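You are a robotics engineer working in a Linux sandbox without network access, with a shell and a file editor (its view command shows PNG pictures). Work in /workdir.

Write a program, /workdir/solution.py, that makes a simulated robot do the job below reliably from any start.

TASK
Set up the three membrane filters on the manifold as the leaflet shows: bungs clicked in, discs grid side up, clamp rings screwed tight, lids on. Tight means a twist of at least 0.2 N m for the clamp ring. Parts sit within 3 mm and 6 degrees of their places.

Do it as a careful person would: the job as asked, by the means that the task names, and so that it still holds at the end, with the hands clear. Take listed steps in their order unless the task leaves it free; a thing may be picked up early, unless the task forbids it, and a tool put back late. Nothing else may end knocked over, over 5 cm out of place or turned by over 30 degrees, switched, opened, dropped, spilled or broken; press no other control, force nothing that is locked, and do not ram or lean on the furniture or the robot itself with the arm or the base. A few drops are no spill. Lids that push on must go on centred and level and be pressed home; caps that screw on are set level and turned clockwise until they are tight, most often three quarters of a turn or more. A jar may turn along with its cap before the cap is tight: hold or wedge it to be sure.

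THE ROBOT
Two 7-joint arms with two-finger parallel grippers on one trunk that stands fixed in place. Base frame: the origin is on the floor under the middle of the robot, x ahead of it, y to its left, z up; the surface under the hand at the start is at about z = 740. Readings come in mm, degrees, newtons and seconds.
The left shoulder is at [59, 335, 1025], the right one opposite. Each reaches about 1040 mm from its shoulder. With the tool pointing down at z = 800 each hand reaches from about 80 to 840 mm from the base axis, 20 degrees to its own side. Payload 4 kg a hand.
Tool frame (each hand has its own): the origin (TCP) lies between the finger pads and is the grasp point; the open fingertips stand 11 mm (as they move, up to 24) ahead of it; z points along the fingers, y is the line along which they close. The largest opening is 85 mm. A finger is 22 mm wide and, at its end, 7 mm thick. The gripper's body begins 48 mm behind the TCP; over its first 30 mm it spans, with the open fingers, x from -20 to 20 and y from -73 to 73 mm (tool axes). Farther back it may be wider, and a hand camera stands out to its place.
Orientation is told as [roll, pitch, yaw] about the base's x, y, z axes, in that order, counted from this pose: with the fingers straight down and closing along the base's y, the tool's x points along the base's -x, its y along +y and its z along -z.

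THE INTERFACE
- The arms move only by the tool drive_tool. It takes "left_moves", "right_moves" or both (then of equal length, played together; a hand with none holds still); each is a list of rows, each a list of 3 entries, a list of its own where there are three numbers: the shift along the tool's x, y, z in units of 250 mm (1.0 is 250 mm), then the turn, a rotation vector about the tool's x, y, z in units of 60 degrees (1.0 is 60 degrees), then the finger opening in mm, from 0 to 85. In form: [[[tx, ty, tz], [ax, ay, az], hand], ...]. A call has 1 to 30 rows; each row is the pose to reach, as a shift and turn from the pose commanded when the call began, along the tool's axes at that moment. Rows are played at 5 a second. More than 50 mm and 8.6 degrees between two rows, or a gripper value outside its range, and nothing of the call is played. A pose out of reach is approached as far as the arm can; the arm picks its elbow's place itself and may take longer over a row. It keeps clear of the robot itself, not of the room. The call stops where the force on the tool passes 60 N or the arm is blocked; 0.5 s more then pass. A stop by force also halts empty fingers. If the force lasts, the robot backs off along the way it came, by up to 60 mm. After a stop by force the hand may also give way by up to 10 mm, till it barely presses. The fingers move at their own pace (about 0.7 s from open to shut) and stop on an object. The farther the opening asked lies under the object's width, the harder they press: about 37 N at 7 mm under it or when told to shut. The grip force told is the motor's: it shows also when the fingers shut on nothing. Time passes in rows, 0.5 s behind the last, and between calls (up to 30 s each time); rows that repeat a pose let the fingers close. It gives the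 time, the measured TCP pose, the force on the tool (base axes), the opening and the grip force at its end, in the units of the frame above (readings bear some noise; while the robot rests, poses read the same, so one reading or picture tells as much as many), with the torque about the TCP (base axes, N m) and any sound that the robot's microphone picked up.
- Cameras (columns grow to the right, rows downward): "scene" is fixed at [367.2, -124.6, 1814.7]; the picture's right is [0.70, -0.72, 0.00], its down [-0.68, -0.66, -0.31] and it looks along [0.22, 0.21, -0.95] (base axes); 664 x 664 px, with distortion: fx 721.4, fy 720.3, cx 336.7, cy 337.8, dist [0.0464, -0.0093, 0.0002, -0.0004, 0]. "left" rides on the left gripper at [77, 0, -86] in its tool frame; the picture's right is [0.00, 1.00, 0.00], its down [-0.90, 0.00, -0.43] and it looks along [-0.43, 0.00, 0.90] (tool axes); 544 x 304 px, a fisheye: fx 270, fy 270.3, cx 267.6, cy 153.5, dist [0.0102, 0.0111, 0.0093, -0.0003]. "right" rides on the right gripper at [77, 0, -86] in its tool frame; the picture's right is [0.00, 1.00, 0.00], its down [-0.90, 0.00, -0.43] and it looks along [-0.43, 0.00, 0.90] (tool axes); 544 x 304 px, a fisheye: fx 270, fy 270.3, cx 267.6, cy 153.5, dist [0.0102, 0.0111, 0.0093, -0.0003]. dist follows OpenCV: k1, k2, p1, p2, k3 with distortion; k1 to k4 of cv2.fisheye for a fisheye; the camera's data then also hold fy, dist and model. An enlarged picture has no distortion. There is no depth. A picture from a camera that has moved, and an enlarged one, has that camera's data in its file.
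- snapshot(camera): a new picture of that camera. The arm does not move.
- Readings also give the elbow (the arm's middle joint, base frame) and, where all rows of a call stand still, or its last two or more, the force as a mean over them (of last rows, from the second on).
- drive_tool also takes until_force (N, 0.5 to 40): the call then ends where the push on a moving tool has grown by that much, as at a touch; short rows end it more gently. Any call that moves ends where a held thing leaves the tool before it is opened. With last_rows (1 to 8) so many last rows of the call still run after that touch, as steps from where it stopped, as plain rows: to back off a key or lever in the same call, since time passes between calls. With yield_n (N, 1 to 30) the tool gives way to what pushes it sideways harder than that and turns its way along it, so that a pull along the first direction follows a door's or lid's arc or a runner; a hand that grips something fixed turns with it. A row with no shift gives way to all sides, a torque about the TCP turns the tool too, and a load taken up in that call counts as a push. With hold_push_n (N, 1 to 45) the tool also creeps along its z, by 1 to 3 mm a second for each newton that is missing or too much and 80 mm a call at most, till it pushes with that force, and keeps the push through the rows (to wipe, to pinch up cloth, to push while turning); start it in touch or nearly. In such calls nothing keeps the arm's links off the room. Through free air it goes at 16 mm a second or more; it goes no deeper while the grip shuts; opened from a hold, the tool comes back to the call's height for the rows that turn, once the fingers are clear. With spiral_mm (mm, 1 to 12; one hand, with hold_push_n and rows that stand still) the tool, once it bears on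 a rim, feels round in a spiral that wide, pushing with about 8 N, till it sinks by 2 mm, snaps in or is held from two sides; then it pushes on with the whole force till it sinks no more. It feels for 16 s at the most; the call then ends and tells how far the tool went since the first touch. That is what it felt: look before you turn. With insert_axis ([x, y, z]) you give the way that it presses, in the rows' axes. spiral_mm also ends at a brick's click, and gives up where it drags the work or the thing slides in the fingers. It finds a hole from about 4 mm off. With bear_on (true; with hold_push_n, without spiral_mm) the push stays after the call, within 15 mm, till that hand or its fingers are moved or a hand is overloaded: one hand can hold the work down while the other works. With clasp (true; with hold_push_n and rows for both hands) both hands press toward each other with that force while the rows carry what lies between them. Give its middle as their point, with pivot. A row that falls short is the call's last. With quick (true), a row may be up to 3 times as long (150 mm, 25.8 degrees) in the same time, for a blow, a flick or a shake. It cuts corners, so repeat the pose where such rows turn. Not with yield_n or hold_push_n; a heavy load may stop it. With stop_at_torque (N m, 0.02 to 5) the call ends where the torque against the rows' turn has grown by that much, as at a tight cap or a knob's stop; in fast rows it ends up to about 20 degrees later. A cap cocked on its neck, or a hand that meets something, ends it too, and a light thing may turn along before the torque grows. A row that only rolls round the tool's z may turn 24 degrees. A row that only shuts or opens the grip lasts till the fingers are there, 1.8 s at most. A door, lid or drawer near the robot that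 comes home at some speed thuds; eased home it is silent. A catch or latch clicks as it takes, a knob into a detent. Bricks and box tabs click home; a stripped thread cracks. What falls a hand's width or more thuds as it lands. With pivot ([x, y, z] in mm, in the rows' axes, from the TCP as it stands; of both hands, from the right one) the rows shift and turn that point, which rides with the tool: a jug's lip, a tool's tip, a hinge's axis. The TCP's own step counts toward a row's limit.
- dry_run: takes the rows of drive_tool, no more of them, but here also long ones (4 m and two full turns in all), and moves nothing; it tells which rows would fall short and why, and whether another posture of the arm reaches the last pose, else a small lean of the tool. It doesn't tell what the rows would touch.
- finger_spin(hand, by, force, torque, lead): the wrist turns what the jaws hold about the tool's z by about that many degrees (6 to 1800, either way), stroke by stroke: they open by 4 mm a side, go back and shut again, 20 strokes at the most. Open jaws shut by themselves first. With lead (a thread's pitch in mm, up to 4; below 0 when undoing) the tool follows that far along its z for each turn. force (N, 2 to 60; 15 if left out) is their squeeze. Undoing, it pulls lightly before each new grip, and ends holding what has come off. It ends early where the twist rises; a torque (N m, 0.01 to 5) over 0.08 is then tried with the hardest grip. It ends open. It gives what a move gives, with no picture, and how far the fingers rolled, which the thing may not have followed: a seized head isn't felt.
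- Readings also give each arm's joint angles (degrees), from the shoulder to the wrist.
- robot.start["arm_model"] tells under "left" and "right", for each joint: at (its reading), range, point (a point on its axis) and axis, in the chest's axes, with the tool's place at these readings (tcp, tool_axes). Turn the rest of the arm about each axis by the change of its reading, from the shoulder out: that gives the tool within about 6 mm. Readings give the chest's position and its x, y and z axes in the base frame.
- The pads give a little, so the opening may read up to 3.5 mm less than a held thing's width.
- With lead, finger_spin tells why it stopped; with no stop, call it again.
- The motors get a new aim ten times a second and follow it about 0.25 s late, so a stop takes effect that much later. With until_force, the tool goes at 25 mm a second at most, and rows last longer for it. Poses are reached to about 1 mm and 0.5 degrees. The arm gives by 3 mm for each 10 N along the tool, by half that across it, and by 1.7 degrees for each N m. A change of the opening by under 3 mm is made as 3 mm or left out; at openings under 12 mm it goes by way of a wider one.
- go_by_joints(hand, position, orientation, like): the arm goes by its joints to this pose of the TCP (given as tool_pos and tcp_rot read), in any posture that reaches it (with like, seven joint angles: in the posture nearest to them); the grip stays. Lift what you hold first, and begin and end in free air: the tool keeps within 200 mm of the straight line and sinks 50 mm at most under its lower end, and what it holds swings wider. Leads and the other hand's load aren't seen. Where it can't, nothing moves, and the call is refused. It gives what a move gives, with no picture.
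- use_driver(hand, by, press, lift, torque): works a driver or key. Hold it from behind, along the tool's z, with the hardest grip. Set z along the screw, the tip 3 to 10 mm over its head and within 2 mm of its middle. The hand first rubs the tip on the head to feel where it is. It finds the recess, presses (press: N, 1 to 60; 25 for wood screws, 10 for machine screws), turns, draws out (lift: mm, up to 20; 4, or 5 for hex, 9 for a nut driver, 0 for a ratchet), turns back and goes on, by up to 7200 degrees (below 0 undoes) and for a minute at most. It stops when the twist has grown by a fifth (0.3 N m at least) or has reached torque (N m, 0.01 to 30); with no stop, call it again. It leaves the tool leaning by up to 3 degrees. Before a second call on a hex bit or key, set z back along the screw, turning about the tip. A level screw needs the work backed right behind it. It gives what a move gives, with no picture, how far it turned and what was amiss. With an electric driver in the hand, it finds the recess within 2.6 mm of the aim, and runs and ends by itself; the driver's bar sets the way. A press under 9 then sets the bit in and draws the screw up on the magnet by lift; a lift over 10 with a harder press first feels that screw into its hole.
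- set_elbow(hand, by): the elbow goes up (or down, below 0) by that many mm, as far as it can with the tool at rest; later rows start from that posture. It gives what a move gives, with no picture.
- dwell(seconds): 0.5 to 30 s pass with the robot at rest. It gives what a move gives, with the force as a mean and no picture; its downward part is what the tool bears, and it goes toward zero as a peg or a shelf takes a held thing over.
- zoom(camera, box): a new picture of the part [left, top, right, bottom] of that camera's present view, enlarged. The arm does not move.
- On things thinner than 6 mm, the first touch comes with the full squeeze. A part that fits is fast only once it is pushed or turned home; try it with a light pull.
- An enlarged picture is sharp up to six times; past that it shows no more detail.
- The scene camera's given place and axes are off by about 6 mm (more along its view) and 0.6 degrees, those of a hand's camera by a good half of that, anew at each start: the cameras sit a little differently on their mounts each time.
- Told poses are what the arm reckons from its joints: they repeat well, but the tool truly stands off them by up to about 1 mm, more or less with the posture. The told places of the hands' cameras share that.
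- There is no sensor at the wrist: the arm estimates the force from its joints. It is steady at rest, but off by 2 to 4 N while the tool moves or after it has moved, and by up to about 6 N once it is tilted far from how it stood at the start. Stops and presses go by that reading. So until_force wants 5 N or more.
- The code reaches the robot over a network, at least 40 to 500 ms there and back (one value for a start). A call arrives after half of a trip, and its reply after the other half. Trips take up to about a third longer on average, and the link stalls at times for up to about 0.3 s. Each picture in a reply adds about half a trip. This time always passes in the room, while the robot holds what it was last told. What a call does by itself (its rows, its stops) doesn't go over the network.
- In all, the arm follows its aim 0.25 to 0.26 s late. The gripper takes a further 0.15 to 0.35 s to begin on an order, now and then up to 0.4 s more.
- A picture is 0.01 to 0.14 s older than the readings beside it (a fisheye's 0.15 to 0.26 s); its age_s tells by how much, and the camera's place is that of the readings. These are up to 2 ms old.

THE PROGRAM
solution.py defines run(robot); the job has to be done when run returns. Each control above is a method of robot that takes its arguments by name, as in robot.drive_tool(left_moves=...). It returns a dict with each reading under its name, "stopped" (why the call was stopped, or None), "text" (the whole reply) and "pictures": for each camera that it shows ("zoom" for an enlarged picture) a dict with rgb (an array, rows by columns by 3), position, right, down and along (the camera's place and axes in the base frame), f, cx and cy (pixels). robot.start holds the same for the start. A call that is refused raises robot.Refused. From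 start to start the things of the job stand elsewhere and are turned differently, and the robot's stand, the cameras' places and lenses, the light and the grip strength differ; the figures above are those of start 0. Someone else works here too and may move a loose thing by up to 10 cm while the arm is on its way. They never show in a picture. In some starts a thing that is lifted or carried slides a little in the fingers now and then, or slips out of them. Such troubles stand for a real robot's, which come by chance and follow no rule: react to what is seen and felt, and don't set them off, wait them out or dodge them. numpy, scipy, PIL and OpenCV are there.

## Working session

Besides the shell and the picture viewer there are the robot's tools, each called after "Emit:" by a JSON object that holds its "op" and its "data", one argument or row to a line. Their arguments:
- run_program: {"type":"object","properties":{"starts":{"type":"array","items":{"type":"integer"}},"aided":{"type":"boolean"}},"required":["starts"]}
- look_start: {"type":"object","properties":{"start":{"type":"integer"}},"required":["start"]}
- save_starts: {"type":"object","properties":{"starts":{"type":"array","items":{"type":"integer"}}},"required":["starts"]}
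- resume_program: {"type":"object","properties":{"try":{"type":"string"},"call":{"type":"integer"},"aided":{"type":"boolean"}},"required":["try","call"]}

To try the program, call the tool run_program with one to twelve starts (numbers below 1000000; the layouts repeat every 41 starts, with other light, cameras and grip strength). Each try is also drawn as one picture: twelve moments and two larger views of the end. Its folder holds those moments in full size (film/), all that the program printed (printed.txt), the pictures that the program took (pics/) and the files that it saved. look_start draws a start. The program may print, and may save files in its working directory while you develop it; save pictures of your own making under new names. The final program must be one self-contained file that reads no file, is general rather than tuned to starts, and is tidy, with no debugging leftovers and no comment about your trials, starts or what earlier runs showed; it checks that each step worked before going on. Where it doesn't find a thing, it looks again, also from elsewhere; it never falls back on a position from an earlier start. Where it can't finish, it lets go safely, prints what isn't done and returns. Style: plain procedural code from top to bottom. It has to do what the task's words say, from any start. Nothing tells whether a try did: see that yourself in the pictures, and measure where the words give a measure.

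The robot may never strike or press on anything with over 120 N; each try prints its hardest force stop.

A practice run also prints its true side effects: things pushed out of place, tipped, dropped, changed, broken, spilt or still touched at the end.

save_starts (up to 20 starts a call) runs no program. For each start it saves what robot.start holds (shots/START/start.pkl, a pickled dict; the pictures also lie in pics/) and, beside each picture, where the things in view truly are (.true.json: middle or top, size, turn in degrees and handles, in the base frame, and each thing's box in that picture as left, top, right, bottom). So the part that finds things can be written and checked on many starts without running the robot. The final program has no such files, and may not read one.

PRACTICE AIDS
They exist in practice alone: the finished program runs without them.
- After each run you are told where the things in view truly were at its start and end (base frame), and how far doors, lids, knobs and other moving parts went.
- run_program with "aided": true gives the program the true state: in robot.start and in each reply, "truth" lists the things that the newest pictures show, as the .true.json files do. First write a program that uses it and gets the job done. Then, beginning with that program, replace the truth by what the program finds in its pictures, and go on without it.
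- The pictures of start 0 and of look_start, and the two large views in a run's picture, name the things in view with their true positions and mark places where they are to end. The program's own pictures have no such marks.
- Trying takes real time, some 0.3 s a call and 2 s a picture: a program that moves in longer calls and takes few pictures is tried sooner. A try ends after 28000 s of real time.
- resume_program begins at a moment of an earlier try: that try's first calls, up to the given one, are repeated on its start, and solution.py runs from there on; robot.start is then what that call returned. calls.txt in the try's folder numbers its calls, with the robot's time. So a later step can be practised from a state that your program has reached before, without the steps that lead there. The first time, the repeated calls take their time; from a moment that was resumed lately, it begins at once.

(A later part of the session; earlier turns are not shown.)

```bash
cd /workdir && cat src/c_vision.py src/d_survey.py
```

```text
# ---------------------------------------------------------------- cameras and edge models

def camera(view):
    """The camera's place and axes, corrected for the error of its mount."""
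    told = Rotation.from_matrix(np.array([view["right"], view["down"], view["along"]]).T).as_matrix()
    error = mount[view["hand"]]
    return view["position"] + told @ error[:3], told @ turn(error[3:], 1)


def project(view, points):
    eye, axes = camera(view)
    c = (points - eye) @ axes
    if view.get("model") == "fisheye":
        off = np.hypot(c[..., 0], c[..., 1]) + 1e-9
        theta = np.arctan2(off, c[..., 2])
        scale = theta * np.polyval([*view["dist"][::-1], 1], theta**2) / off
    else:
        scale = 1 / np.maximum(c[..., 2], 1)
    return c[..., :2] * scale[..., None] * [view["f"], view.get("fy", view["f"])] + [view["cx"], view["cy"]]


def finger_blocks(opening):
    """Boxes in the tool's frame that hide things from the hand's camera."""
    gap, tip = opening / 2, fingertip(opening)
    blocks = [((-11.5, gap + 1, tip - 40), (11.5, gap + 11, tip + 0.5)), ((-20, gap, -70), (20, gap + 32, tip - 36))]
    return blocks + [((a[0], -b[1], a[2]), (b[0], -a[1], b[2])) for a, b in blocks]


def look(robot, hand, part=None, margin=0.0):
    """A picture from the hand's camera: all of it, or enlarged round a part."""
    place, spin = pose(hand)
    extras = {"hand": hand, "tool": (place, spin), "blocks": finger_blocks(now[hand + "_opening"])}
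    if part:
        view = {**lens[hand], **extras, "position": place + spin @ lens[hand]["position"]}
        view.update({name: spin @ lens[hand][name] for name in ("right", "down", "along")})
        pixels = project(view, skin(part))
        half = np.ptp(pixels, axis=0).max() / 2 + margin * view["f"] / np.linalg.norm(middle(part) - view["position"])
        size = np.array(view["rgb"].shape[1::-1])
        half = min(half, size[1] / 2)
        centre = np.clip((pixels.min(0) + pixels.max(0)) / 2, half, size - half)
        box = [int(edge) for edge in (*(centre - half), *(centre + half))]
        return {**robot.zoom(camera=hand, box=box)["pictures"]["zoom"], **extras}
    if hand in held:
        extras["blocks"].append((skin(held[hand]).min(0), skin(held[hand]).max(0)))
    return {**robot.snapshot(camera=hand)["pictures"][hand], **extras}


def in_sight(view, points, margin=0.0):
    pixels, border = project(view, points), 4 + 2.5 * margin
    seen = ((pixels > border) & (pixels < np.array(view["rgb"].shape[1::-1]) - 1 - border)).all(1)
    seen &= points[:, 2] > view.get("hidden_below", 0)
    place, spin = view["tool"]
    start = (points - place) @ spin
    way = (camera(view)[0] - place) @ spin - start + 1e-6
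    for low, high in view["blocks"]:
        a, b = (np.subtract(low, margin) - start) / way, (np.add(high, margin) - start) / way
        seen &= np.maximum(np.minimum(a, b).max(1), 0) > np.minimum(np.maximum(a, b).min(1), 1)
    return seen


def outline(part, eye, spacing):
    """Points and tangents of those edges of the part that it doesn't hide from the eye itself."""
    kind, axis = part["kind"], part["axis"]
    side = unit(np.cross(axis, eye - part["base"] + 1e-3))
    axes = np.array([np.cross(side, axis), side, axis])
    eye = axes @ (eye - part["base"])
    points, tangents = [], []
    for radius, z in RIMS[kind]:
        a = np.linspace(0, 2 * np.pi, int(2 * np.pi * radius / spacing) + 1, endpoint=False)
        points.append(np.c_[radius * np.cos(a), radius * np.sin(a), 0 * a + z])
        tangents.append(np.c_[-np.sin(a), np.cos(a), 0 * a])
    for _, radius, low, high in TUBES[kind]:
        if eye[0] > 2 * radius:
            a, pitch = np.arccos(radius / eye[0]), spacing * np.linalg.norm(eye) / eye[0]
            for z in np.arange(low + pitch / 2, high - 1, pitch):
                points.append([(radius * np.cos(a), s * radius * np.sin(a), z) for s in (-1, 1)])
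                tangents.append([UP, UP])
    points, tangents = np.vstack(points), np.vstack(tangents)
    way = eye - points + 1e-6
    nearest = -(points[:, :2] * way[:, :2]).sum(1) / (way[:, :2]**2).sum(1)
    seen = np.ones(len(points), bool)
    for inner, outer, low, high in TUBES[kind]:
        ends = np.clip(np.sort((np.array([low + 0.1, high - 0.1]) - points[:, 2:]) / way[:, 2:], 1), 0, 1)
        along = np.c_[ends, np.clip(nearest, ends[:, 0], ends[:, 1])]
        off = np.linalg.norm(points[:, None, :2] + along[..., None] * way[:, None, :2], axis=2)
        seen &= (ends[:, 0] == ends[:, 1]) | (off.min(1) > outer - 0.15) | (off.max(1) < inner + 0.15)
    return part["base"] + points[seen] @ axes, tangents[seen] @ axes


def trace(view, part, spacing, unhidden=True):
    """The outline's points, their pixels and their normals in the picture."""
    points, tangents = outline(part, camera(view)[0], spacing)
    if view.get("squash"):
        closing = view["tool"][1][:, 1]
        points = points - view["squash"] * np.outer((points - middle(part)) @ closing, closing)
    if unhidden:
        seen = in_sight(view, points)
        points, tangents = points[seen], tangents[seen]
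    pixels = project(view, points)
    return points, pixels, unit(project(view, points + 0.1 * tangents) - pixels)[:, ::-1] * [1, -1]


def sample(image, pixels):
    pixels = pixels.astype(np.float32)
    return cv2.remap(image, pixels[..., 0], pixels[..., 1], cv2.INTER_LINEAR)


def edge_field(view, blur):
    """The direction of each pixel's edge as a doubled angle, near unit length on clear edges."""
    if ("field", blur) not in view:
        image = cv2.GaussianBlur(np.log(view["rgb"].astype(np.float32) + 20), (0, 0), blur)
        gx, gy = cv2.Sobel(image, -1, 1, 0), cv2.Sobel(image, -1, 0, 1)
        xx, yy, xy = (gx * gx).sum(2), (gy * gy).sum(2), (gx * gy).sum(2)
        total = xx + yy + 3 * np.median(xx + yy) + (0.25 / blur)**2
        view["field", blur] = np.dstack([(xx - yy) / total, 2 * xy / total])
    return view["field", blur]


def match(view, part, shifts, blur, spacing, unhidden=True):
    """How well the outline lies on the picture's edges (1 at best) for each small shift of the part."""
    points, pixels, normals = trace(view, part, spacing, unhidden)
    if len(points) < 12:
        return np.zeros(len(shifts))
    slides = project(view, points.mean(0) + shifts) - project(view, points.mean(0))
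    field = sample(edge_field(view, blur), pixels + slides[:, None])
    doubled = np.c_[normals[:, 0]**2 - normals[:, 1]**2, 2 * normals[:, 0] * normals[:, 1]]
    return field.reshape(len(shifts), -1) @ doubled.ravel() / len(points)


def edge_offsets(view, pixels, normals, reach):
    """Pixels from each point to the likeliest edge along its normal, and how clear that edge is."""
    if "smooth" not in view:
        view["smooth"] = cv2.GaussianBlur(view["rgb"].astype(np.float32), (0, 0), 0.9)
    steps = np.arange(-reach - 2, reach + 2.1, 0.5)
    line = pixels[:, None] + steps[:, None] * normals[:, None]
    beside = (normals[:, ::-1] * [1, -1])[:, None]
    colour = sum(sample(view["smooth"], line + k * beside) for k in (-1.5, 0, 1.5)) / 3
    slope = np.linalg.norm(colour[:, 4:] - colour[:, :-4], axis=2) / (np.sqrt(colour[:, 2:-2].mean(2)) + 2)
    steps, inner = steps[3:-3], slope[:, 1:-1]
    merit = ((inner >= slope[:, :-2]) & (inner > slope[:, 2:])) * np.sqrt(inner) * np.exp(-(steps / reach)**2)
    best, rows = merit.argmax(1), np.arange(len(pixels))
    a, b, c = (slope[rows, best + k] for k in range(3))
    offsets = steps[best] + np.clip(0.25 * (a - c) / (a - 2 * b + c - 1e-6), -0.5, 0.5)
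    return offsets, (merit.max(1) > 0) * b**2 / (b**2 + 0.5)


def fit(view, part, tilt, rise):
    """Pulls the outline onto the edges, within about tilt and rise; gives the part and the share that fits."""
    kind, axis = part["kind"], part["axis"]
    across = frame(axis).T[:2]
    prior = np.diag(np.array([5, 5, rise, np.radians(tilt), np.radians(tilt)])**-2)
    top, total, share = part["base"] + axis * HEIGHT[kind], np.zeros(5), 0.0
    for reach in (5, 4, 3, 3, 2.5, 2.5):
        points, pixels, normals = trace(view, make_part(kind, top - axis * HEIGHT[kind], axis), 1.2)
        if len(points) < 30:
            return part, 0.0
        misses, clear = edge_offsets(view, pixels, normals, reach)
        moves = [*np.eye(3), *(np.cross(a, points - top) for a in across)]
        rows = np.stack([((project(view, points + m / 1e3) - pixels) * normals).sum(1) * 1e3 for m in moves], 1)
        step = np.zeros(5)
        for width in reach / np.array([1.5, 2, 3, 3]):
            weighted = rows.T * clear / (1 + ((misses - rows @ step) / width)**2)**2 / 8
            step = np.linalg.solve(weighted @ rows + prior, weighted @ misses - prior @ total)
        total, top = total + step, top + step[:3]
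        axis = Rotation.from_rotvec(step[3:] @ across).apply(axis)
        share = float(np.mean(clear * (np.abs(misses - rows @ step) < 1.2)))
    return make_part(kind, top - axis * HEIGHT[kind], axis), share


def search(view, part, span, tilt, hinges, level):
    """The best fit, and its share, from a coarse and a fine scan of places and of tilts about the hinges."""
    kind, centre = part["kind"], middle(part)
    axes = [part["axis"]] + [turn(hinge, a) @ part["axis"] for hinge in hinges
                             for a in np.arange(-tilt, tilt + 1, 6) if a]
    guesses = [make_part(kind, centre - axis * HEIGHT[kind] / 2, axis) for axis in axes]
    across = np.eye(3) if level else frame(unit(centre - camera(view)[0])).T
    for reach, step, deep, blur in ((span, 1.0, 4, 3.0), (1.6, 0.32, 1.5, 1.3)):
        line = np.arange(-reach, reach + 0.01, step)
        layers = 0 if level else reach // deep
        shifts, depths = grid(line, line) @ across, np.arange(-layers, layers + 1) * deep
        tried = []
        for guess, depth in product(guesses, depths):
            placed = moved(guess, depth * across[2], np.eye(3))
            scores = match(view, placed, shifts, blur, 2.5)
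            tried.append((scores.max(), moved(placed, shifts[scores.argmax()], np.eye(3))))
        guesses = [guess for _, guess in sorted(tried, key=lambda entry: -entry[0])[:4]]
    return max((fit(view, guess, tilt, 0.35 if level else 5.0) for guess in guesses), key=lambda entry: entry[1])


def all_hinges(part):
    return list(turn(part["axis"], np.arange(0, 180, 45)) @ frame(part["axis"])[:, 0])


def locate(view, part, span, tilt, hinges=(), level=False):
    """Finds the part within span of where it should be (with level, at its height), tilted about any hinge."""
    found, share = search(view, part, span, tilt, hinges, level)
    if hinges and share < 0.6:
        again = search(view, found, 5, 6, all_hinges(found), level)
        found, share = max((found, share), again, key=lambda entry: entry[1])
    return {**found, "share": share} if share > 0.33 else None


def has_its_colour(views, part):
    """Whether the part's patch in the pictures has its kind's colour, or is as light or dark as it should be."""
    tones = []
    for view in views:
        pixels = trace(view, part, 4, False)[1]
        inside, around = np.zeros((2, *view["rgb"].shape[:2]), np.uint8)
        for mask, scale, value in ((inside, 0.99, 1), (around, 1.6, 1), (around, 1.2, 0)):
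            corners = np.round(pixels.mean(0) + (pixels - pixels.mean(0)) * scale).astype(np.int32)
            cv2.fillConvexPoly(mask, cv2.convexHull(corners), value)
        own, ground = view["rgb"][inside > 0] + 1.0, view["rgb"][around > 0] + 1.0
        if min(len(own), len(ground)) > 20:
            tint = np.clip(3 * np.median(ground / ground.sum(1, keepdims=True), 0), 0.88, 1.12)
            r, g, b = (own / tint / (own / tint).sum(1, keepdims=True)).T
            tones.append([np.mean((r - g > 0.15) & (g - b < 0.1)), np.mean(b - r > 0.15),
                          np.mean((r - b > 0.1) & (g - b > 0.06)), np.median(own) / np.median(ground)])
    if not tones:
        return False
    red, blue, amber, light = np.median(tones, 0)
    plain = max(red, blue, amber) < 0.3
    return {"bung": red > 0.4, "ring": blue > 0.3, "funnel": amber > 0.11, "lid": plain and light < 0.8,
            "holder": plain and light > 0.85, "disc": plain and light > 0.85}[part["kind"]]


def shows_grid(view, disc):
    """Whether the face of the disc that is turned to the camera has lines on it."""
    line = np.arange(-11, 11, 0.2)
    face = middle(disc) + (grid(line, line) + 3 * UP * np.sign(disc["axis"][2])) @ frame(disc["axis"]).T
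    light = sample(view["rgb"].astype(np.float32).mean(2), project(view, face).reshape(len(line), -1, 2))
    return np.mean(light < 0.85 * cv2.dilate(cv2.blur(light, (3, 3)), np.ones((9, 9)))) > 0.1


# ---------------------------------------------------------------- survey of the table

XS, YS = np.arange(190.0, 930, 3), np.arange(-350.0, 640, 3)

# Views for calibrating a camera: the hand's yaw and lean, how far aside and how far away the mark is.
SIGHTS = ((180, 25, 0, 390), (180, 28, 0, 165), (115, 5, 45, 170), (115, 10, -110, 350),
          (180, 0, 0, 160), (245, 5, -45, 170), (245, 10, 110, 350))


def good_sight(view, points, margin=5):
    return in_sight(view, points, margin) & (unit(camera(view)[0] - points)[:, 2] > 0.66)


def score_map(views, model):
    """How well the model matches with its middle over each point of the table."""
    total, count = np.zeros((2, len(XS), len(YS)))
    shifts = grid(XS, YS) - middle(model) * [1, 1, 0]
    for view in views:
        seen = good_sight(view, middle(model) + shifts).reshape(total.shape)
        scores = np.zeros(total.shape, np.float32)
        for i in range(0, len(XS), 24):
            for j in range(0, len(YS), 24):
                tile = np.s_[i:i + 24, j:j + 24]
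                here = shifts.reshape(*total.shape, 3)[tile][seen[tile]]
                if len(here):
                    placed = moved(model, here.mean(0), np.eye(3))
                    scores[tile][seen[tile]] = match(view, placed, here - here.mean(0), 1.0, 5, False)
        total += 0.7 * seen * cv2.dilate(scores, np.ones((3, 3))) + 0.3 * scores
        count += seen
    return total / (count + 0.3)


def resting(kind, rise, heading=0.0, floor=TABLE):
    """A part at rest with its axis this far above level."""
    axis = turn(UP, heading) @ turn(LEFT, -rise) @ AHEAD
    return make_part(kind, UP * (floor - skin(make_part(kind, np.zeros(3), axis))[:, 2].min()), axis)


def candidates(views, model):
    """Parts like the model, each with its score as a share of a good match for that kind."""
    good = {"bung": 0.76, "holder": 0.56, "disc": 0.78, "funnel": 0.55, "ring": 0.8, "lid": 0.72}[model["kind"]]
    scores = score_map(views, model) / good
    tops = np.argwhere((scores == cv2.dilate(scores, np.ones((9, 9)))) & (scores > 0.6))
    found = []
    for i, j in sorted(tops, key=lambda at: -scores[tuple(at)])[:40]:
        part = moved(model, np.array([XS[i], YS[j], 0]) - middle(model) * [1, 1, 0], np.eye(3))
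        if has_its_colour([view for view in views if good_sight(view, middle(part)[None])[0]], part):
            doubts = times_listed(part, world["phantoms"]) + (abs(part["axis"][2]) < 0.99)
            found.append({**part, "score": scores[i, j] - 0.12 * doubts})
    return found


def missing(kind, parts):
    """How many more of this kind there must be, besides these and those in the hands or in place."""
    needed = sum(kind not in stack["has"] for stack in world["stacks"])
    return needed - sum(part["kind"] == kind for part in [*parts, *held.values()])


def choose_parts(found):
    """The best candidates that don't overlap, as many of each kind as are still needed."""
    parts = []
    for part in sorted(found, key=lambda p: -p["score"] - 0.3 * (p["kind"] in ("bung", "funnel", "ring"))):
        taken = [(middle(p), 0.8 * (RADIUS[p["kind"]] + RADIUS[part["kind"]])) for p in parts]
        taken += [(stack["place"], 28) for stack in world["stacks"]]
        if missing(part["kind"], parts) > 0 and all(apart(middle(part), at) > room for at, room in taken):
            parts.append(part)
    return parts


def find_parts(views):
    """Looks for the parts as they usually stand, and then in the ways that missing ones may have fallen."""
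    kinds = [kind for kind in ORDER[1:] if missing(kind, [])]
    models = [resting(kind, 90, floor=TABLE + {"holder": 2, "disc": DISC_BAR}.get(kind, 0)) for kind in kinds]
    models += [resting("holder", -90)] * ("holder" in kinds)
    found = [part for model in models for part in candidates(views, model)]
    for kind in kinds:
        sure = 0.85 if kind in world["dropped"] else 0.65
        if missing(kind, [p for p in choose_parts(found) if p["score"] > sure]):
            models = [resting(kind, 90)] * (kind == "disc")
            models += [resting(kind, rise, heading) for rise in FALLEN[kind]
                       for heading in (range(0, 360, 20) if rise > -90 else (0,))]
            found += [part for model in models for part in candidates(views, model)]
    world["parts"] = choose_parts(found)


def find_manifold(views):
    """Finds the three stacks in their row by their top parts; gives whether it did."""
    stacks = world["stacks"] or [{"has": ["socket"], "fast": True} for _ in range(3)]
    tops = [{"disc": "holder", "ring": "funnel"}.get(stack["has"][-1], stack["has"][-1]) for stack in stacks]
    maps = {kind: score_map(views, make_part(kind, SEAT[kind] * UP)).astype(np.float32) for kind in set(tops)}
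    best, centre, axes = 0.28, None, None
    for yaw in np.arange(-45, 45, 1.0):
        dx, dy, _ = turn(UP, yaw) @ LEFT * SOCKET_PITCH / 3
        trio = np.array([cv2.warpAffine(maps[kind], np.float32([[1, 0, s * dy], [0, 1, s * dx]]), (len(YS), len(XS)))
                         for kind, s in zip(tops, (-1, 0, 1))])
        merit = (trio.min(0) + trio.mean(0)) / 2
        i, j = np.unravel_index(merit.argmax(), merit.shape)
        if merit[i, j] > best:
            best, centre, axes = merit[i, j], np.array([XS[i], YS[j], 0]), turn(UP, yaw)
    if centre is None:
        return False
    for stack, s in zip(stacks, (1, 0, -1)):
        stack["place"] = centre + s * SOCKET_PITCH * axes[:, 1]
    feet = [(centre + s * 135 * axes[:, 1] + (TABLE + 22) * UP, axes, (46, 9, 22)) for s in (-1, 1)]
    world.update(stacks=stacks, manifold=[(centre + (TABLE + 25) * UP, axes, (16, 170, 25)), *feet])
    return True


def step_map(views, spots, across):
    """How much lighter it gets across each of a grid of points on the table."""
    steps = []
    for view in views:
        light = cv2.GaussianBlur(np.log(view["rgb"].astype(np.float32).mean(2) + 20), (0, 0), 0.8)
        step = sample(light, project(view, spots + 2.5 * across)) - sample(light, project(view, spots - 2.5 * across))
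        seen = good_sight(view, spots.reshape(-1, 3), 2).reshape(step.shape)
        steps.append((np.tanh(step / 0.25) * seen, seen))
    total, count = np.sum(steps, 0)
    return total / np.maximum(count, 1)


def find_room(views):
    """Boxes round the wall on the left, the leaflet and whatever stands to the right of the parts."""
    centre = world["stacks"][1]["place"]
    places = np.array([middle(part) for part in world["parts"]] + [centre])
    front, leftmost, rightmost = places[:, 0].min(), places[:, 1].max(), places[:, 1].min()

    xs, ys = np.arange(front, front + 420, 6), np.arange(leftmost + 15, leftmost + 300, 1.5)
    steps = np.abs(step_map(views, grid(xs, ys, [TABLE]).reshape(len(xs), -1, 3), LEFT).mean(0))
    wall = world["wall"] = ys[steps.argmax()] if steps.max() > 0.15 else leftmost + 30

    xs, ys, best = np.arange(40, 240, 2), np.arange(-360, 360, 6), (-1, None, None)
    for yaw in np.arange(-9, 9.1, 1.5):
        spots = (grid(xs, ys, [TABLE]) @ turn(UP, yaw).T + centre).reshape(len(xs), -1, 3)
        steps = cv2.blur(step_map(views, spots, AHEAD), (70, 1), borderType=cv2.BORDER_CONSTANT)
        at = np.unravel_index(steps.argmax(), steps.shape)
        best = max(best, (steps[at], spots[at], turn(UP, yaw) @ turn(LEFT, 28)), key=lambda entry: entry[0])
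    _, foot, slope = best
    edge = min(rightmost - 45, foot[1] - 260)
    world["room"] = [(np.array([500, wall + 200, 1000]), np.eye(3), (2000, 200, 2000)),
                     (np.array([foot[0] + 400, 0, 1000]), np.eye(3), (200, 2000, 2000)),
                     (foot + slope @ [100, 0, 150], slope, (100, 215, 200))]
    world["clutter"] = [(np.array([front + 450, edge - 400, TABLE]), np.eye(3), (500, 400, 80)),
                        (np.array([foot[0], edge - 430, TABLE]) + slope @ [90, 0, 150], slope, (100, 400, 200))]


def photograph_table(robot, attempt):
    """Pictures of the whole table from the left hand, taken from other places at each attempt."""
    dx, dy, dz = ((0, 0, 0), (-35, -90, 15), (25, -45, 50))[attempt % 3]
    views, ys = [], [np.clip(world["wall"] - 190, 320, 420) - 210 * column for column in range(3)]
    park(robot, "right")
    if "left" not in held:
        set_fingers(robot, "left", 85)
    for x, lean in ((400, 0), (450, 22), (600, 32)):
        for y in ys:
            q, slack = inverse("left", np.array([[x + dx, y + dy, TABLE + 300 + dz]]), attitude(180, lean))
            if slack[0] > 0 and travel(robot, "left", q[0]):
                views.append(look(robot, "left"))
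        ys.reverse()
    return views


def survey(robot):
    """Finds the manifold and the loose parts anew; where a part has rolled to, nothing else stands."""
    world["surveys"] += 1
    views = photograph_table(robot, world["surveys"])
    find_manifold(views)
    find_parts(views)
    centre, _, half = world["clutter"][0]
    edge = min([centre[1] + half[1]] + [skin(part)[:, 1].min() - 25 for part in world["parts"]])
    world["clutter"] = [(place + (edge - centre[1] - half[1]) * LEFT, *rest) for place, *rest in world["clutter"]]


def calibrate(robot, hand):
    """Finds the error of the hand camera's mount from near and far views of one part."""
    handy = np.array(REST[hand]) * [1.3, 0.25, 1]
    marks = [part for part in world["parts"] if part["axis"][2] > 0.99 and part["kind"] in ("ring", "bung", "lid")]
    marks.sort(key=lambda part: apart(part["base"], handy) + 150 * (part["kind"] != "ring"))
    park(robot, other(hand))
    set_fingers(robot, hand, 85)
    for mark in marks[:4]:
        sightings = []
        for yaw, lean, aside, distance in SIGHTS:
            changes = grid((0, -20, 20), (0, 12, 24), (0, 40))
            spins = attitude(yaw + changes[:, 0], lean + changes[:, 1])
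            sight = lens[hand]["position"] + aside * lens[hand]["right"] - 0.1 * distance * lens[hand]["down"]
            sight = sight + (distance + changes[:, 2:]) * lens[hand]["along"]
            q, cost = rate(hand, [middle(mark) - (spins @ sight[:, :, None])[..., 0]], spins, 85)
            cost += np.abs(changes).sum(1) / 20
            if cost.min() < 9 and travel(robot, hand, q[cost.argmin()]):
                glide(robot, hand)
                view = look(robot, hand, mark, 18)
                seen = locate(view, mark, 16, 1)
                if not seen:
                    break
                eye, axes = camera(view)
                sightings.append((view, (seen["base"] + HEIGHT[seen["kind"]] * seen["axis"] - eye) @ axes))
        if len(sightings) >= 5 and solve_mount(hand, mark, sightings):
            return True
    return False


def solve_mount(hand, mark, sightings):
    """Fits the mount's error to where the top of the mark was seen; gives whether all sightings agree."""
    def misses(unknown):
        mount[hand], found = unknown[:6], []
        for view, seen in sightings:
            eye, axes = camera(view)
            miss = (np.array([*unknown[6:], TABLE + HEIGHT[mark["kind"]]]) - eye) @ axes - seen
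            trust = (150 / np.linalg.norm(seen))**2 * 0.6
            found.append((miss - (1 - trust) * (miss @ unit(seen)) * unit(seen)) / 0.3)
        return np.r_[np.ravel(found), unknown[:6] / [2.5, 2.5, 5, 0.3, 0.3, 0.3]]

    result = least_squares(misses, np.r_[np.zeros(6), mark["base"][:2]], loss="soft_l1")
    agree = np.abs(misses(result.x)[:-6]).max() < 6
    mount[hand] = result.x[:6] * agree
    return agree


def survey_room(robot):
    """Finds the manifold, the loose parts and the surroundings."""
    for attempt in range(3):
        views = photograph_table(robot, attempt)
        if find_manifold(views):
            find_parts(views)
            find_room(views)
            return True
    return False


def get_bearings(robot):
    """Surveys roughly, calibrates both cameras and surveys again."""
    for hand in HANDS:
        glide(robot, hand, (pose(hand)[0] + np.array(REST[hand])) / 2)
    uncalibrated = HANDS[::-1]
    for _ in range(3):
        if survey_room(robot):
            uncalibrated = [hand for hand in uncalibrated if not calibrate(robot, hand)]
        if not uncalibrated:
            return survey_room(robot)
    return False
```

```bash
cd /workdir && cat src/e_grasp.py
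```

```text
# ---------------------------------------------------------------- taking parts

LEANS = (0, 12, -14, 24, -28, 35, -42, 45)
STEEP_LEANS = (60, -60, 75, -75, 90, -90)
ROLLS = np.arange(0, 360, 15.0)

# The part already in place on which each kind is lined up.
GUIDE = {"bung": "socket", "holder": "bung", "disc": "holder", "funnel": "holder", "ring": "funnel", "lid": "funnel"}


def top_of(part):
    return skin(part)[:, 2].max()


def flipped(part):
    return make_part(part["kind"], part["base"] + HEIGHT[part["kind"]] * part["axis"], -part["axis"])


def forget(part):
    world["parts"] = [p for p in world["parts"] if p is not part]


def holds(hand):
    return now[hand + "_finger_force"] > 4 and now[hand + "_opening"] > asked[hand] + 0.5


def best_of(narrow, wide):
    """The fit of a wider search only where it is clearly better."""
    return wide if wide and (not narrow or wide["share"] > narrow["share"] + 0.06) else narrow


def rests(seen):
    """Marks a fit down by how far it would be sunk into the table or, unless it is a disc, above it."""
    if seen:
        gap = skin(seen)[:, 2].min() - TABLE
        seen["share"] -= 0.015 * np.clip(max(-gap - 2, gap - 6 - DISC_BAR * (seen["kind"] == "disc")), 0, 10)
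    return seen


def study(robot, hand, part):
    """An enlarged picture of the part, taken at rest."""
    glide(robot, hand)
    return look(robot, hand, part, 18)


def find_loose(robot, hand, part, span):
    """Measures a loose part; one that may have fallen is also tried tilted and the other way up."""
    kind, view = part["kind"], study(robot, hand, part)
    seen = rests(locate(view, part, span, 1))
    if not seen or kind in world["dropped"] or abs(part["axis"][2]) < 0.999:
        seen = best_of(seen, rests(locate(view, part, span, 30, all_hinges(part))))
        if kind != "disc":
            seen = best_of(seen, rests(locate(view, flipped(part), span, 3)))
    if seen and kind == "disc":
        if abs(seen["base"][2] - TABLE - DISC_BAR) < 2.5 and seen["axis"][2] > 0.99:
            seen = locate(view, make_part("disc", [*seen["base"][:2], TABLE + DISC_BAR]), 3, 0.5, level=True) or seen
        if shows_grid(view, seen) != (seen["axis"][2] > 0):
            seen = flipped(seen)
    return seen if seen and has_its_colour([view], seen) else None


def grasps(part, end, lean, rolls=ROLLS):
    """Tool places and axes, rolled about the part's axis, that take it by its top (end 0) or underside (end 1)."""
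    width, _, level = GRIP[part["kind"]][end]
    sign, corner = 1 - 2 * end, np.clip(-lean / 2.5, -7, 7)
    level += sign * (11 - abs(corner)) * abs(np.sin(np.radians(lean)))
    spins = frame(sign * part["axis"]) @ attitude(rolls, lean)
    inset = max(abs(lean) - 45, 0) / 5
    return part["base"] + level * part["axis"] - spins @ [corner, 0, fingertip(width) - inset], spins


def nearest_grasp(hand, part, end, lean):
    places, spins = grasps(part, end, lean, np.arange(0, 360, 1.0))
    nearest = (spins * aim[hand][1]).sum((1, 2)).argmax()
    return places[nearest], spins[nearest]


def tips_level(places, spins, opening):
    """Height of the lowest corner of the fingertips."""
    return (places[..., 2] + spins[..., 2, 2] * fingertip(opening)
            - 11 * np.abs(spins[..., 2, 0]) - (opening / 2 + 7) * np.abs(spins[..., 2, 1]))


def deliveries(hand, load, stack):
    """Postures, with their costs, that hold the load upright above and beside its place, both in view."""
    kind, guide = load["kind"], GUIDE[load["kind"]]
    spins = turn(UP, ROLLS) @ frame(load["axis"]).T
    seats = seated(kind, stack)["base"] - spins @ load["base"]
    above = seats + (SEAT[guide] + HEIGHT[guide] + 28 - SEAT[kind]) * UP
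    sight = spins[0] @ (load["base"] - lens[hand]["position"])
    aside = max(RADIUS[kind] + RADIUS[guide] - 28 * np.hypot(*sight[:2]) / max(-sight[2], 1), 0)
    beside = above - aside * unit(spins[:, :, 0] * [1, 1, 0])
    return rate(hand, [beside, above, seats], spins, GRIP[kind][0][0] + 10, load, stack["place"])


def delivery_cost(hand, kind, lean, stack):
    part = seated(kind, stack)
    places, spins = grasps(part, 0, lean)
    return deliveries(hand, relative(part, places[0], spins[0]), stack)[1].min() + abs(lean) / 8


def plan_grasp(part, stack, hands):
    """The hand, the end, the lean and the posture above the part with which it is best taken, or None."""
    best, lies_flat = (90, None), part["kind"] == "disc" and top_of(part) < TABLE + DISC_BAR + 2
    ways = [(0, lean) for lean in LEANS] + [(1, lean) for lean in LEANS + STEEP_LEANS]
    for (end, lean), hand in product(ways, hands):
        across = middle(part)[1] * (1 if hand == "right" else -1)
        extra = 25 * end + abs(lean) * (0.5 if lies_flat else 0.05) + np.interp(across, (-50, 100, 400), (0, 1, 16))
        if extra + abs(lean) / 8 < best[0]:
            places, spins = grasps(part, end, lean)
            width = GRIP[part["kind"]][end][0]
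            tips = tips_level(places, spins, width)
            rise = np.outer(max(top_of(part) + 45, TABLE + 90) - tips, UP)
            q, cost = rate(hand, [places + rise, places + rise / 2, places], spins, width + 14, skip=middle(part))
            cost += extra + 60 * np.abs(spins[:, 2, 1]) + np.where((tips > TABLE - 1) & (spins[:, 2, 2] < 0), 0, np.inf)
            if cost.min() < best[0]:
                cost += abs(lean) / 8 if end else delivery_cost(hand, part["kind"], lean, stack)
                best = min(best, (cost.min(), (hand, end, lean, q[cost.argmin()])), key=lambda entry: entry[0])
    return best[1]


def reach_for(robot, part, stack):
    """Brings the open fingers just above the part, measured from there; gives the hand, end and lean, or None."""
    hands = list(HANDS)
    for _ in range(5):
        plan = plan_grasp(part, stack, hands)
        if not plan:
            return None
        hand, end, lean, q = plan
        width = GRIP[part["kind"]][end][0]
        park(robot, other(hand))
        set_fingers(robot, hand, width + 14)
        if not travel(robot, hand, q):
            hands.remove(hand)
            continue
        for span, allowed in ((14, 9), (6, 3.5)):
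            seen = find_loose(robot, hand, part, span)
            if not seen:
                step_aside(robot, hand)
                seen = find_loose(robot, hand, part, 14)
            if not seen:
                forget(part)
                world["phantoms"].append(part)
                return None
            changed = np.linalg.norm(middle(seen) - middle(part)) > allowed or angle(seen["axis"], part["axis"]) > 10
            part.update(seen)
            if changed:
                break
            place, spin = nearest_grasp(hand, part, end, lean)
            settle(robot, hand, place + (top_of(part) + 6 - tips_level(place, spin, width)) * UP, spin)
        else:
            return hand, end, lean
    return None


def close_on(robot, hand, part, end):
    """Closes the fingers; gives whether they hold something as wide as the part."""
    width, opening, _ = GRIP[part["kind"]][end]
    set_fingers(robot, hand, opening)
    if holds(hand) and abs(now[hand + "_opening"] - width) < 3.5:
        held[hand] = relative(part, *pose(hand))
        held[hand]["base"][1] -= middle(held[hand])[1]
        return True
    set_fingers(robot, hand, width + 14)
    return False


def let_go(robot, hand):
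    held.pop(hand, None)
    set_fingers(robot, hand, min(round(now[hand + "_opening"]) + 10, 85))


def pick_up(robot, part, stack):
    """Lifts the part, from another side where a finger lands on something; gives the hand and the end, or None."""
    for _ in range(4):
        reached = reach_for(robot, part, stack)
        if not reached:
            return None
        hand, end, lean = reached
        place, spin = nearest_grasp(hand, part, end, lean)
        blocked = feel_along(robot, hand, place, -UP, (4, 0), 8) > 2.5
        if blocked:
            tips = [pose(hand)[0] + spin @ [0, s * (asked[hand] / 2 + 4), fingertip(asked[hand])] for s in (-1, 1)]
            world["bumps"] += [(tip, np.eye(3), (3, 3, 1)) for tip in tips]
        elif close_on(robot, hand, part, end):
            forget(part)
            world["taken"] = middle(part), spin
        follow(robot, hand, [(aim[hand][0] + lift * UP, spin) for lift in (6, 16, 30, 50, 75)])
        if hand in held:
            return hand, end
    return None


def plan_handover(giver, stack):
    """Postures for both hands, the taker's lean and the part as it will then be held out, or None."""
    taker, load, best = other(giver), held[giver], (60, None)
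    onward = {lean: delivery_cost(taker, load["kind"], lean, stack) for lean in LEANS}
    for x, heading, rise in grid((430, 520), (-25, 0, 25), (0, 30)):
        axis = turn(UP, heading) @ (turn(AHEAD, rise) @ LEFT * [1, 1 if taker == "left" else -1, 1])
        part = make_part(load["kind"], (x, -50, TABLE + 260), axis)
        offers = frame(axis) @ turn(UP, ROLLS) @ frame(load["axis"]).T
        places = part["base"] - offers @ load["base"]
        q_give, giving = rate(giver, [places, places - 70 * offers[:, :, 2]], offers, asked[giver] + 14, load)
        for lean in sorted(onward, key=onward.get)[:2]:
            places, spins = grasps(part, 0, lean)
            opening = GRIP[load["kind"]][0][0] + 14
            q_take, taking = rate(taker, [places + 60 * axis, places], spins, opening)
            cost = giving[:, None] + taking + onward[lean] + 50 * np.abs(offers[:, :, 1] @ spins[:, :, 1].T)
            i, j = np.unravel_index(cost.argmin(), cost.shape)
            if cost[i, j] < best[0]:
                q_near = inverse(taker, places[[j]], spins[[j]], q_take[j])[0]
                if arm_gap(taker, q_near, opening, q_give[i], asked[giver] + 4)[0] > 2:
                    best = (cost[i, j], (q_give[i], q_take[j], lean))
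    return best[1]


def hand_over(robot, giver, stack):
    """Passes a part that was taken by its underside to the other hand, which takes it by its top."""
    taker, plan = other(giver), plan_handover(giver, stack)
    if not plan:
        return False
    q_give, q_take, lean = plan
    set_fingers(robot, taker, GRIP[held[giver]["kind"]][0][0] + 14)
    if not (travel(robot, giver, q_give) and travel(robot, taker, q_take)):
        return False
    part = moved(held[giver], *pose(giver))
    for distance in (35, 22):
        view = study(robot, taker, part)
        part = best_of(locate(view, part, 8, 4), locate(view, part, 14, 24, [pose(giver)[1][:, 1]]))
        if not part or not holds(giver):
            return False
        place, spin = nearest_grasp(taker, part, 0, lean)
        settle(robot, taker, place + (distance + 0.3 * HEIGHT[part["kind"]]) * part["axis"], spin)
    if feel_along(robot, taker, place, -part["axis"], (8, 3, 0), 7) > 2 or not close_on(robot, taker, part, 0):
        move_by(robot, taker, 70 * part["axis"], step=20)
        return False
    let_go(robot, giver)
    move_by(robot, giver, -80 * aim[giver][1][:, 2], step=20)
    return park(robot, giver)


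def put_back(robot, hand):
    """Sets whatever the hand still carries down where it was taken from, and lets go."""
    load, (spot, spin) = held[hand], world["taken"]
    world["dropped"].add(load["kind"])
    if holds(hand) and park(robot, other(hand)):
        spins = turn(UP, ROLLS) @ spin
        lowest = (skin(load) @ spin.T)[:, 2].min()
        places = np.array([*spot[:2], TABLE - lowest]) - spins @ middle(load) * [1, 1, 0]
        q, cost = rate(hand, [places + 90 * UP, places + 4 * UP], spins, asked[hand] + 14, load)
        if np.isfinite(cost.min()) and travel(robot, hand, q[cost.argmin()]):
            feel_along(robot, hand, places[cost.argmin()], -UP, (40, 10, -8), 6)
            let_go(robot, hand)
            move_by(robot, hand, 80 * UP, step=20)
    if hand in held:
        let_go(robot, hand)
```

```bash
cd /workdir && cat src/f_build.py
```

```text
# ---------------------------------------------------------------- building the stacks

def measure_load(robot, hand):
    """Measures how the part sits in the fingers; gives by how many degrees it is off upright, or None."""
    load = moved(held[hand], *pose(hand))
    view, soft = study(robot, hand, load), load["kind"] == "bung"
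    view["squash"] = 0.04 * soft
    seen = best_of(locate(view, load, 5, 4), locate(view, load, 14, 30, [pose(hand)[1][:, 1]]))
    if not seen or not holds(hand):
        return None
    if soft:
        # Squeezed rubber looks farther off than it is: take the distance at which it has only slid down.
        ray, pinched = unit(middle(seen) - camera(view)[0]), [p["base"] + 21 * p["axis"] for p in (load, seen)]
        weighted = ray * [25, 25, 1]
        farther = weighted @ (pinched[0] - pinched[1]) / (weighted @ ray)
        seen = moved(seen, np.clip(farther, -6, 3) * ray, np.eye(3))
    held[hand] = relative(seen, *pose(hand))
    return angle(seen["axis"], UP)


def measure_stack(robot, hand, kind, stack):
    """Measures the stack's place by one of its parts; gives whether that was seen."""
    view = look(robot, hand, seated(kind, stack), 18)
    seen = locate(view, seated(kind, stack), 8, 0.5, level=True)
    if not seen or seen["share"] < 0.4:
        return False
    if kind == "disc" and not shows_grid(view, seen) or kind == "lid" and not has_its_colour([view], seen):
        return False
    stack["place"] = (seen["base"] + HEIGHT[kind] * seen["axis"]) * [1, 1, 0]
    return True


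def hover(robot, stack, opening, height):
    """Takes an empty hand's fingertips to this height over the stack; gives the hand and that pose, or None."""
    leans, rolls, _ = grid((0, 12, 24, 35), ROLLS).T
    spins, leaning = attitude(rolls, leans), (leans > 0)[:, None]
    tips = stack["place"] + height * UP - 9 * leaning * unit(spins[:, :, 0] * [1, 1, 0])
    places = tips - spins[:, :, 2] * fingertip(opening) + 11 * leaning * spins[:, :, 0]
    choices = []
    for hand in HANDS:
        q, cost = rate(hand, [places + 30 * UP, places], spins, opening, skip=stack["place"])
        cost += leans / 6 + np.abs(q - joints(hand)).max(1) / 30
        choices.append((cost.min(), hand, cost.argmin(), q[cost.argmin()]))
    for cost, hand, best, q in sorted(choices):
        if np.isfinite(cost) and park(robot, other(hand)):
            set_fingers(robot, hand, opening)
            if travel(robot, hand, q):
                return hand, places[best], spins[best]
    return None


def sits_right(robot, hand, kind, stack):
    """Looks whether the part is in its place, if need be twice, and notes it; one that is askew counts as loose."""
    wanted, askew = seated(kind, stack), []
    set_fingers(robot, hand, 70)
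    for again in (False, True):
        if again:
            step_aside(robot, hand)
        view = study(robot, hand, wanted)
        if kind == "disc":
            view["hidden_below"] = top_of(seated("holder", stack)) + 0.5
        for span, tilt, hinges in ((4, 2, []), (14, 30, all_hinges(wanted))):
            seen = locate(view, wanted, span, tilt, hinges, level=kind == "disc" and not hinges)
            if not seen or kind == "disc" and not shows_grid(view, seen):
                continue
            if not (seen["share"] > 0.42 if kind == "ring" else has_its_colour([view], seen)):
                continue
            off = middle(seen) - middle(wanted)
            if np.hypot(*off[:2]) < 2.2 and abs(off[2]) < 2.5 and angle(seen["axis"], UP) < 3:
                stack.update(has=stack["has"] + [kind], fast=kind not in ("bung", "ring"))
                return True
            askew += [seen] * (seen["share"] > 0.45)
    world["parts"] += sorted(askew, key=lambda part: part["share"])[-1:]
    return False


def review(robot, stack):
    """Looks at the stack from above: notes the next part if it is there, and strikes off those that are not."""
    coming = list(ORDER[len(stack["has"]):][:1]) * stack["fast"]
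    over = hover(robot, stack, 70, max(top_of(seated(kind, stack)) for kind in stack["has"] + coming) + 10)
    if not over or coming and sits_right(robot, over[0], coming[0], stack):
        return
    glide(robot, over[0])
    for kind in stack["has"][::-1]:
        if kind != "ring" and measure_stack(robot, over[0], kind, stack):
            kept = ORDER.index(kind) + 1 + (kind == "funnel")
            stack.update(fast=stack["fast"] or kept < len(stack["has"]), has=stack["has"][:kept])
            return


def wriggle_in(robot, hand, seat, entry):
    """Twists the held bung to and fro past the socket's rim, so that the rubber slides; gives whether it is in."""
    spin = aim[hand][1]
    base = spin @ held[hand]["base"]
    twists = turn(UP, 12 * np.sin(np.linspace(0, 4 * np.pi, 17)))
    places = seat + base - twists @ base + np.outer(np.linspace(entry + 3, entry - 7, 17), UP)
    if feel_along(robot, hand, places[0], -UP, (0,), 6) > 2:
        return False
    if follow(robot, hand, list(zip(places, twists @ spin)), until_force=8):
        aim[hand] = aim[hand][0], pose(hand)[1]
        glide(robot, hand, spin=spin)
    return feel_along(robot, hand, seat, -UP, (-4,), 6) < 4.5 or not holds(hand)


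def feel_in(robot, hand, seat, entry):
    """Lowers the held part onto its seat, a little to another side each time it catches; gives whether it is in."""
    kind = held[hand]["kind"]
    slack = {"holder": 5, "disc": 5.5, "funnel": 1.2, "ring": 47, "lid": 2.5}[kind]
    left = 49 if kind == "ring" else entry
    for aside in (np.zeros(3), *turn(UP, np.array([180, 60, 300, 120, 0, 240])) @ AHEAD):
        left = feel_along(robot, hand, seat + aside, -UP, (left + 4, -4), 6)
        if left < slack or not holds(hand):
            return True
        if left > entry + 2:
            break
        move_by(robot, hand, 4 * UP, step=4)
    return False


def deliver(robot, hand, stack):
    """Lines the held part up with its place, feels it in and lets go; gives whether it got that far."""
    kind = held[hand]["kind"]
    guide = GUIDE[kind]
    entry = top_of(seated(guide, stack)) - SEAT[kind]
    unseen = 0
    for attempt in range(8):
        q, cost = deliveries(hand, held[hand], stack)
        cost += np.abs(q - joints(hand)).max(1) / 200 + min(attempt, 2) * np.cos(np.radians(ROLLS - 100 * attempt))
        if unseen > 3 or not np.isfinite(cost.min()):
            return False
        arrived = travel(robot, hand, q[cost.argmin()])
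        tilt = measure_load(robot, hand) if holds(hand) else None
        if not holds(hand):
            return False
        if not arrived or tilt is None or tilt > 6:
            continue
        if not measure_stack(robot, hand, guide, stack):
            unseen += 1
            if unseen == 2:
                survey(robot)
            continue
        spin = pose(hand)[1]
        spin = towards(spin @ held[hand]["axis"], UP) @ spin
        seat = seated(kind, stack)["base"] - spin @ held[hand]["base"]
        if not settle(robot, hand, seat + (entry + 18) * UP, spin):
            continue
        if (wriggle_in if kind == "bung" else feel_in)(robot, hand, seat, entry):
            let_go(robot, hand)
            clear = max(top_of(seated(k, stack)) for k in (kind, guide)) + 25
            move_by(robot, hand, (clear - tips_level(*pose(hand), asked[hand])) * UP, step=15)
            return True
        glide(robot, hand, seat + (entry + 28) * UP, step=10)
    return False


def clicked(stack):
    return any(apart(place, stack["place"]) < 40 for place in world["snaps"])


def click_in(robot, stack):
    """Presses the bung with the shut fingertips, harder and harder; gives whether it was heard to snap in."""
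    over = not clicked(stack) and hover(robot, stack, 0, top_of(seated("bung", stack)))
    if over:
        hand, place, spin = over
        settle(robot, hand, place + 12 * UP, spin)
        idle = now[hand + "_wrist_force"][2]
        if abs(feel_along(robot, hand, place, -UP, (5, -5), 6)) < 4:
            for _ in range(12):
                push = now[hand + "_wrist_force"][2] - idle
                if clicked(stack) or push > 52 or move_by(robot, hand, -np.clip((54 - push) / 4, 1.5, 7) * UP, step=3):
                    break
        move_by(robot, hand, 55 * UP, step=12)
    return clicked(stack)


def sits_on(part, stack):
    return apart(middle(part), stack["place"]) < 25


def fetch(robot, kind, stack):
    """One attempt to bring a part of this kind to the stack; gives the hand that set it down there, or None."""
    parts = [part for part in world["parts"] if part["kind"] == kind]
    if not parts:
        return None
    parts = [part for part in parts if sits_on(part, stack)] or parts
    part = min(parts, key=lambda p: apart(middle(p), stack["place"]) + 300 * times_listed(p, world["tried"]))
    world["tried"].append(dict(part))
    hand, end = pick_up(robot, part, stack) or (None, 0)
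    if hand and end:
        hand = other(hand) if holds(hand) and hand_over(robot, hand, stack) else None
    if hand and holds(hand) and deliver(robot, hand, stack):
        return hand
    for hand in list(held):
        put_back(robot, hand)
    return None


def add_part(robot, kind, stack):
    """Puts a part of this kind in its place, looking over the table and the stack again after each mishap."""
    for _ in range(6):
        hand = fetch(robot, kind, stack)
        if hand and sits_right(robot, hand, kind, stack):
            return
        if not any(part["kind"] == kind and sits_on(part, stack) for part in world["parts"]):
            survey(robot)
            review(robot, stack)
        if len(stack["has"]) != ORDER.index(kind):
            return


def plan_screwing(stack):
    """The hand that turns, its poses along a stroke, and postures from which both hands come in, or None."""
    centre, best = stack["place"], (np.inf, None)
    sides = attitude(np.arange(105, 256, 15.0), 82)
    sites = centre + (SEAT["holder"] + 30) * UP - 13 * unit(sides[:, :, 2] * [1, 1, 0])
    for turner in HANDS:
        q_out, steadying = rate(other(turner), [sites - 70 * sides[:, :, 2], sites], sides, 56, skip=centre)
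        q_in = inverse(other(turner), sites, sides, q_out)[0]
        for lean in (0, 10, 18, 26, 34):
            spins = attitude(np.arange(400, -41, -8.0), lean)
            pad = np.array([np.clip(-lean / 2.5, -7, 7), 0, fingertip(58)])
            level = SEAT["funnel"] + HEIGHT["funnel"] - 42.7 - pad[2] / np.cos(np.radians(lean))
            places = centre + level * UP - spins @ pad
            q_above, turning = rate(turner, [places + 85 * UP, places], spins, 66, skip=centre)
            q = inverse(turner, places, spins, q_above)[0]
            smooth = np.r_[np.abs(np.diff(q, axis=0)).max(1) < 25, False]
            for side in np.flatnonzero(steadying < 25):
                cost = turning + crowding(arm_gap(turner, q, 66, q_in[side], 44) + 3) / 2 + np.where(smooth, 0, np.inf)
                for rows in (16, 13, 10, 8, 6, 4):
                    worst = np.lib.stride_tricks.sliding_window_view(cost, rows + 1).max(1)
                    first, total = worst.argmin(), worst.min() + steadying[side] + lean / 4 + 100 / rows
                    if total < best[0]:
                        stroke = list(zip(places, spins))[first:first + rows + 1]
                        best = (total, (turner, stroke, q_above[first], q_out[side], sites[side]))
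    return best[1]


def squeeze(robot, hand, opening, force):
    """Grips something that is fixed, at least this hard, and gives way until it doesn't push it sideways."""
    before = np.array(now[hand + "_wrist_force"])
    set_fingers(robot, hand, opening)
    for _ in range(2):
        if now[hand + "_finger_force"] < force:
            set_fingers(robot, hand, asked[hand] - 3)
    closing = aim[hand][1][:, 1]
    sideways = (now[hand + "_wrist_force"] - before) @ closing
    if abs(sideways) > 4:
        move_by(robot, hand, np.clip(sideways / 5, -2.5, 2.5) * closing)
    return holds(hand)


def twist(turner, stack):
    """The clockwise twist on the ring in N m, as the mean of what both hands feel."""
    felt = [now[hand + "_ft_torque"][2] + np.cross(pose(hand)[0] - stack["place"], now[hand + "_wrist_force"])[2] / 1000
            for hand in (turner, other(turner))]
    return (felt[0] - felt[1]) / 2


def turn_ring(robot, turner, stroke, stack):
    """Turns the ring stroke by stroke, in the end with a harder grip; gives whether it came to resist firmly."""
    opening = 53
    for turned in range(0, 2300, 8 * (len(stroke) - 1)):
        if not squeeze(robot, turner, opening, 19 if turned < 1250 else 30):
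            return False
        opening, give = asked[turner], aim[turner][0] - stroke[0][0]
        stopped = follow(robot, turner, [(place + give - 0.055 * row * UP, spin)
                                         for row, (place, spin) in enumerate(stroke[1:], 1)])
        loaded = twist(turner, stack)
        set_fingers(robot, turner, 66)
        if stopped or loaded - twist(turner, stack) > 0.42:
            return not stopped
        if follow(robot, turner, [(place + UP, spin) for place, spin in stroke[::-1]]):
            return False
    return False


def screw_ring(robot, stack):
    """One hand holds the filter holder still while the other screws the ring down; gives whether it is tight."""
    plan = plan_screwing(stack)
    if not plan:
        return False
    turner, stroke, q_above, q_out, site = plan
    steady, planned, firm = other(turner), stack["place"], False
    set_fingers(robot, turner, 66)
    set_fingers(robot, steady, 56)
    park(robot, turner)
    if not (travel(robot, steady, q_out) and travel(robot, turner, q_above)):
        return False
    glide(robot, turner)
    if not measure_stack(robot, turner, "funnel", stack):
        park_both(robot, turner)
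        survey(robot)
        review(robot, stack)
        return False
    shift = stack["place"] - planned
    stroke = [(place + shift, spin) for place, spin in stroke]
    outside, facing = aim[steady]
    if feel_along(robot, steady, site + shift, facing[:, 2], (45, 0), 8) < 3 and squeeze(robot, steady, 34, 24):
        settle(robot, turner, stroke[0][0] + 70 * UP, stroke[0][1])
        if feel_along(robot, turner, stroke[0][0], -UP, (1,), 8) < 3.5:
            firm = turn_ring(robot, turner, stroke, stack)
        set_fingers(robot, turner, 66)
        move_by(robot, turner, 85 * UP, step=15)
    set_fingers(robot, steady, 56)
    glide(robot, steady, outside, step=15)
    down = moved(seated("ring", stack), -8 * UP, np.eye(3))
    seen = locate(study(robot, turner, down), down, 10, 2)
    park_both(robot, turner)
    return bool(firm and seen and middle(seen)[2] < middle(down)[2] + 3 and angle(seen["axis"], UP) < 4)


def build(robot):
    """Goes through the leaflet's steps, each for all the stacks that are ready for it."""
    for before, kind in zip(ORDER, ORDER[1:]):
        fasten = click_in if kind == "bung" else screw_ring
        for stack in world["stacks"]:
            if stack["has"][-1] == before and stack["fast"]:
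                add_part(robot, kind, stack)
            for _ in range(3):
                if stack["has"][-1] == kind and not stack["fast"] and fasten(robot, stack):
                    stack["fast"] = True


def withdraw(robot):
    """Lets go of everything and takes both hands out of the way."""
    for hand in HANDS:
        if hand in held:
            put_back(robot, hand)
        elif holds(hand):
            let_go(robot, hand)
            move_by(robot, hand, -85 * aim[hand][1][:, 2], step=15)
    park_both(robot, "left")


def still_to_do():
    undone = [] if world["stacks"] else ["the manifold wasn't found"]
    for name, stack in zip(("left", "middle", "right"), world["stacks"]):
        undone += [f"{name} filter: {stack['has'][-1]} not fast"] * (not stack["fast"])
        undone += [f"{name} filter: no {kind}" for kind in ORDER if kind not in stack["has"]]
    return undone


def run(robot):
    read_robot(robot.start)
    try:
        if get_bearings(robot):
            for _ in range(3):
                build(robot)
                for stack in world["stacks"]:
                    review(robot, stack)
                if not still_to_do():
                    break
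    except robot.Refused as refusal:
        print("Stopped by a refused move:", refusal)
    withdraw(robot)
    print("Not done: " + "; ".join(still_to_do()) if still_to_do() else "All three filters are set up.")
```

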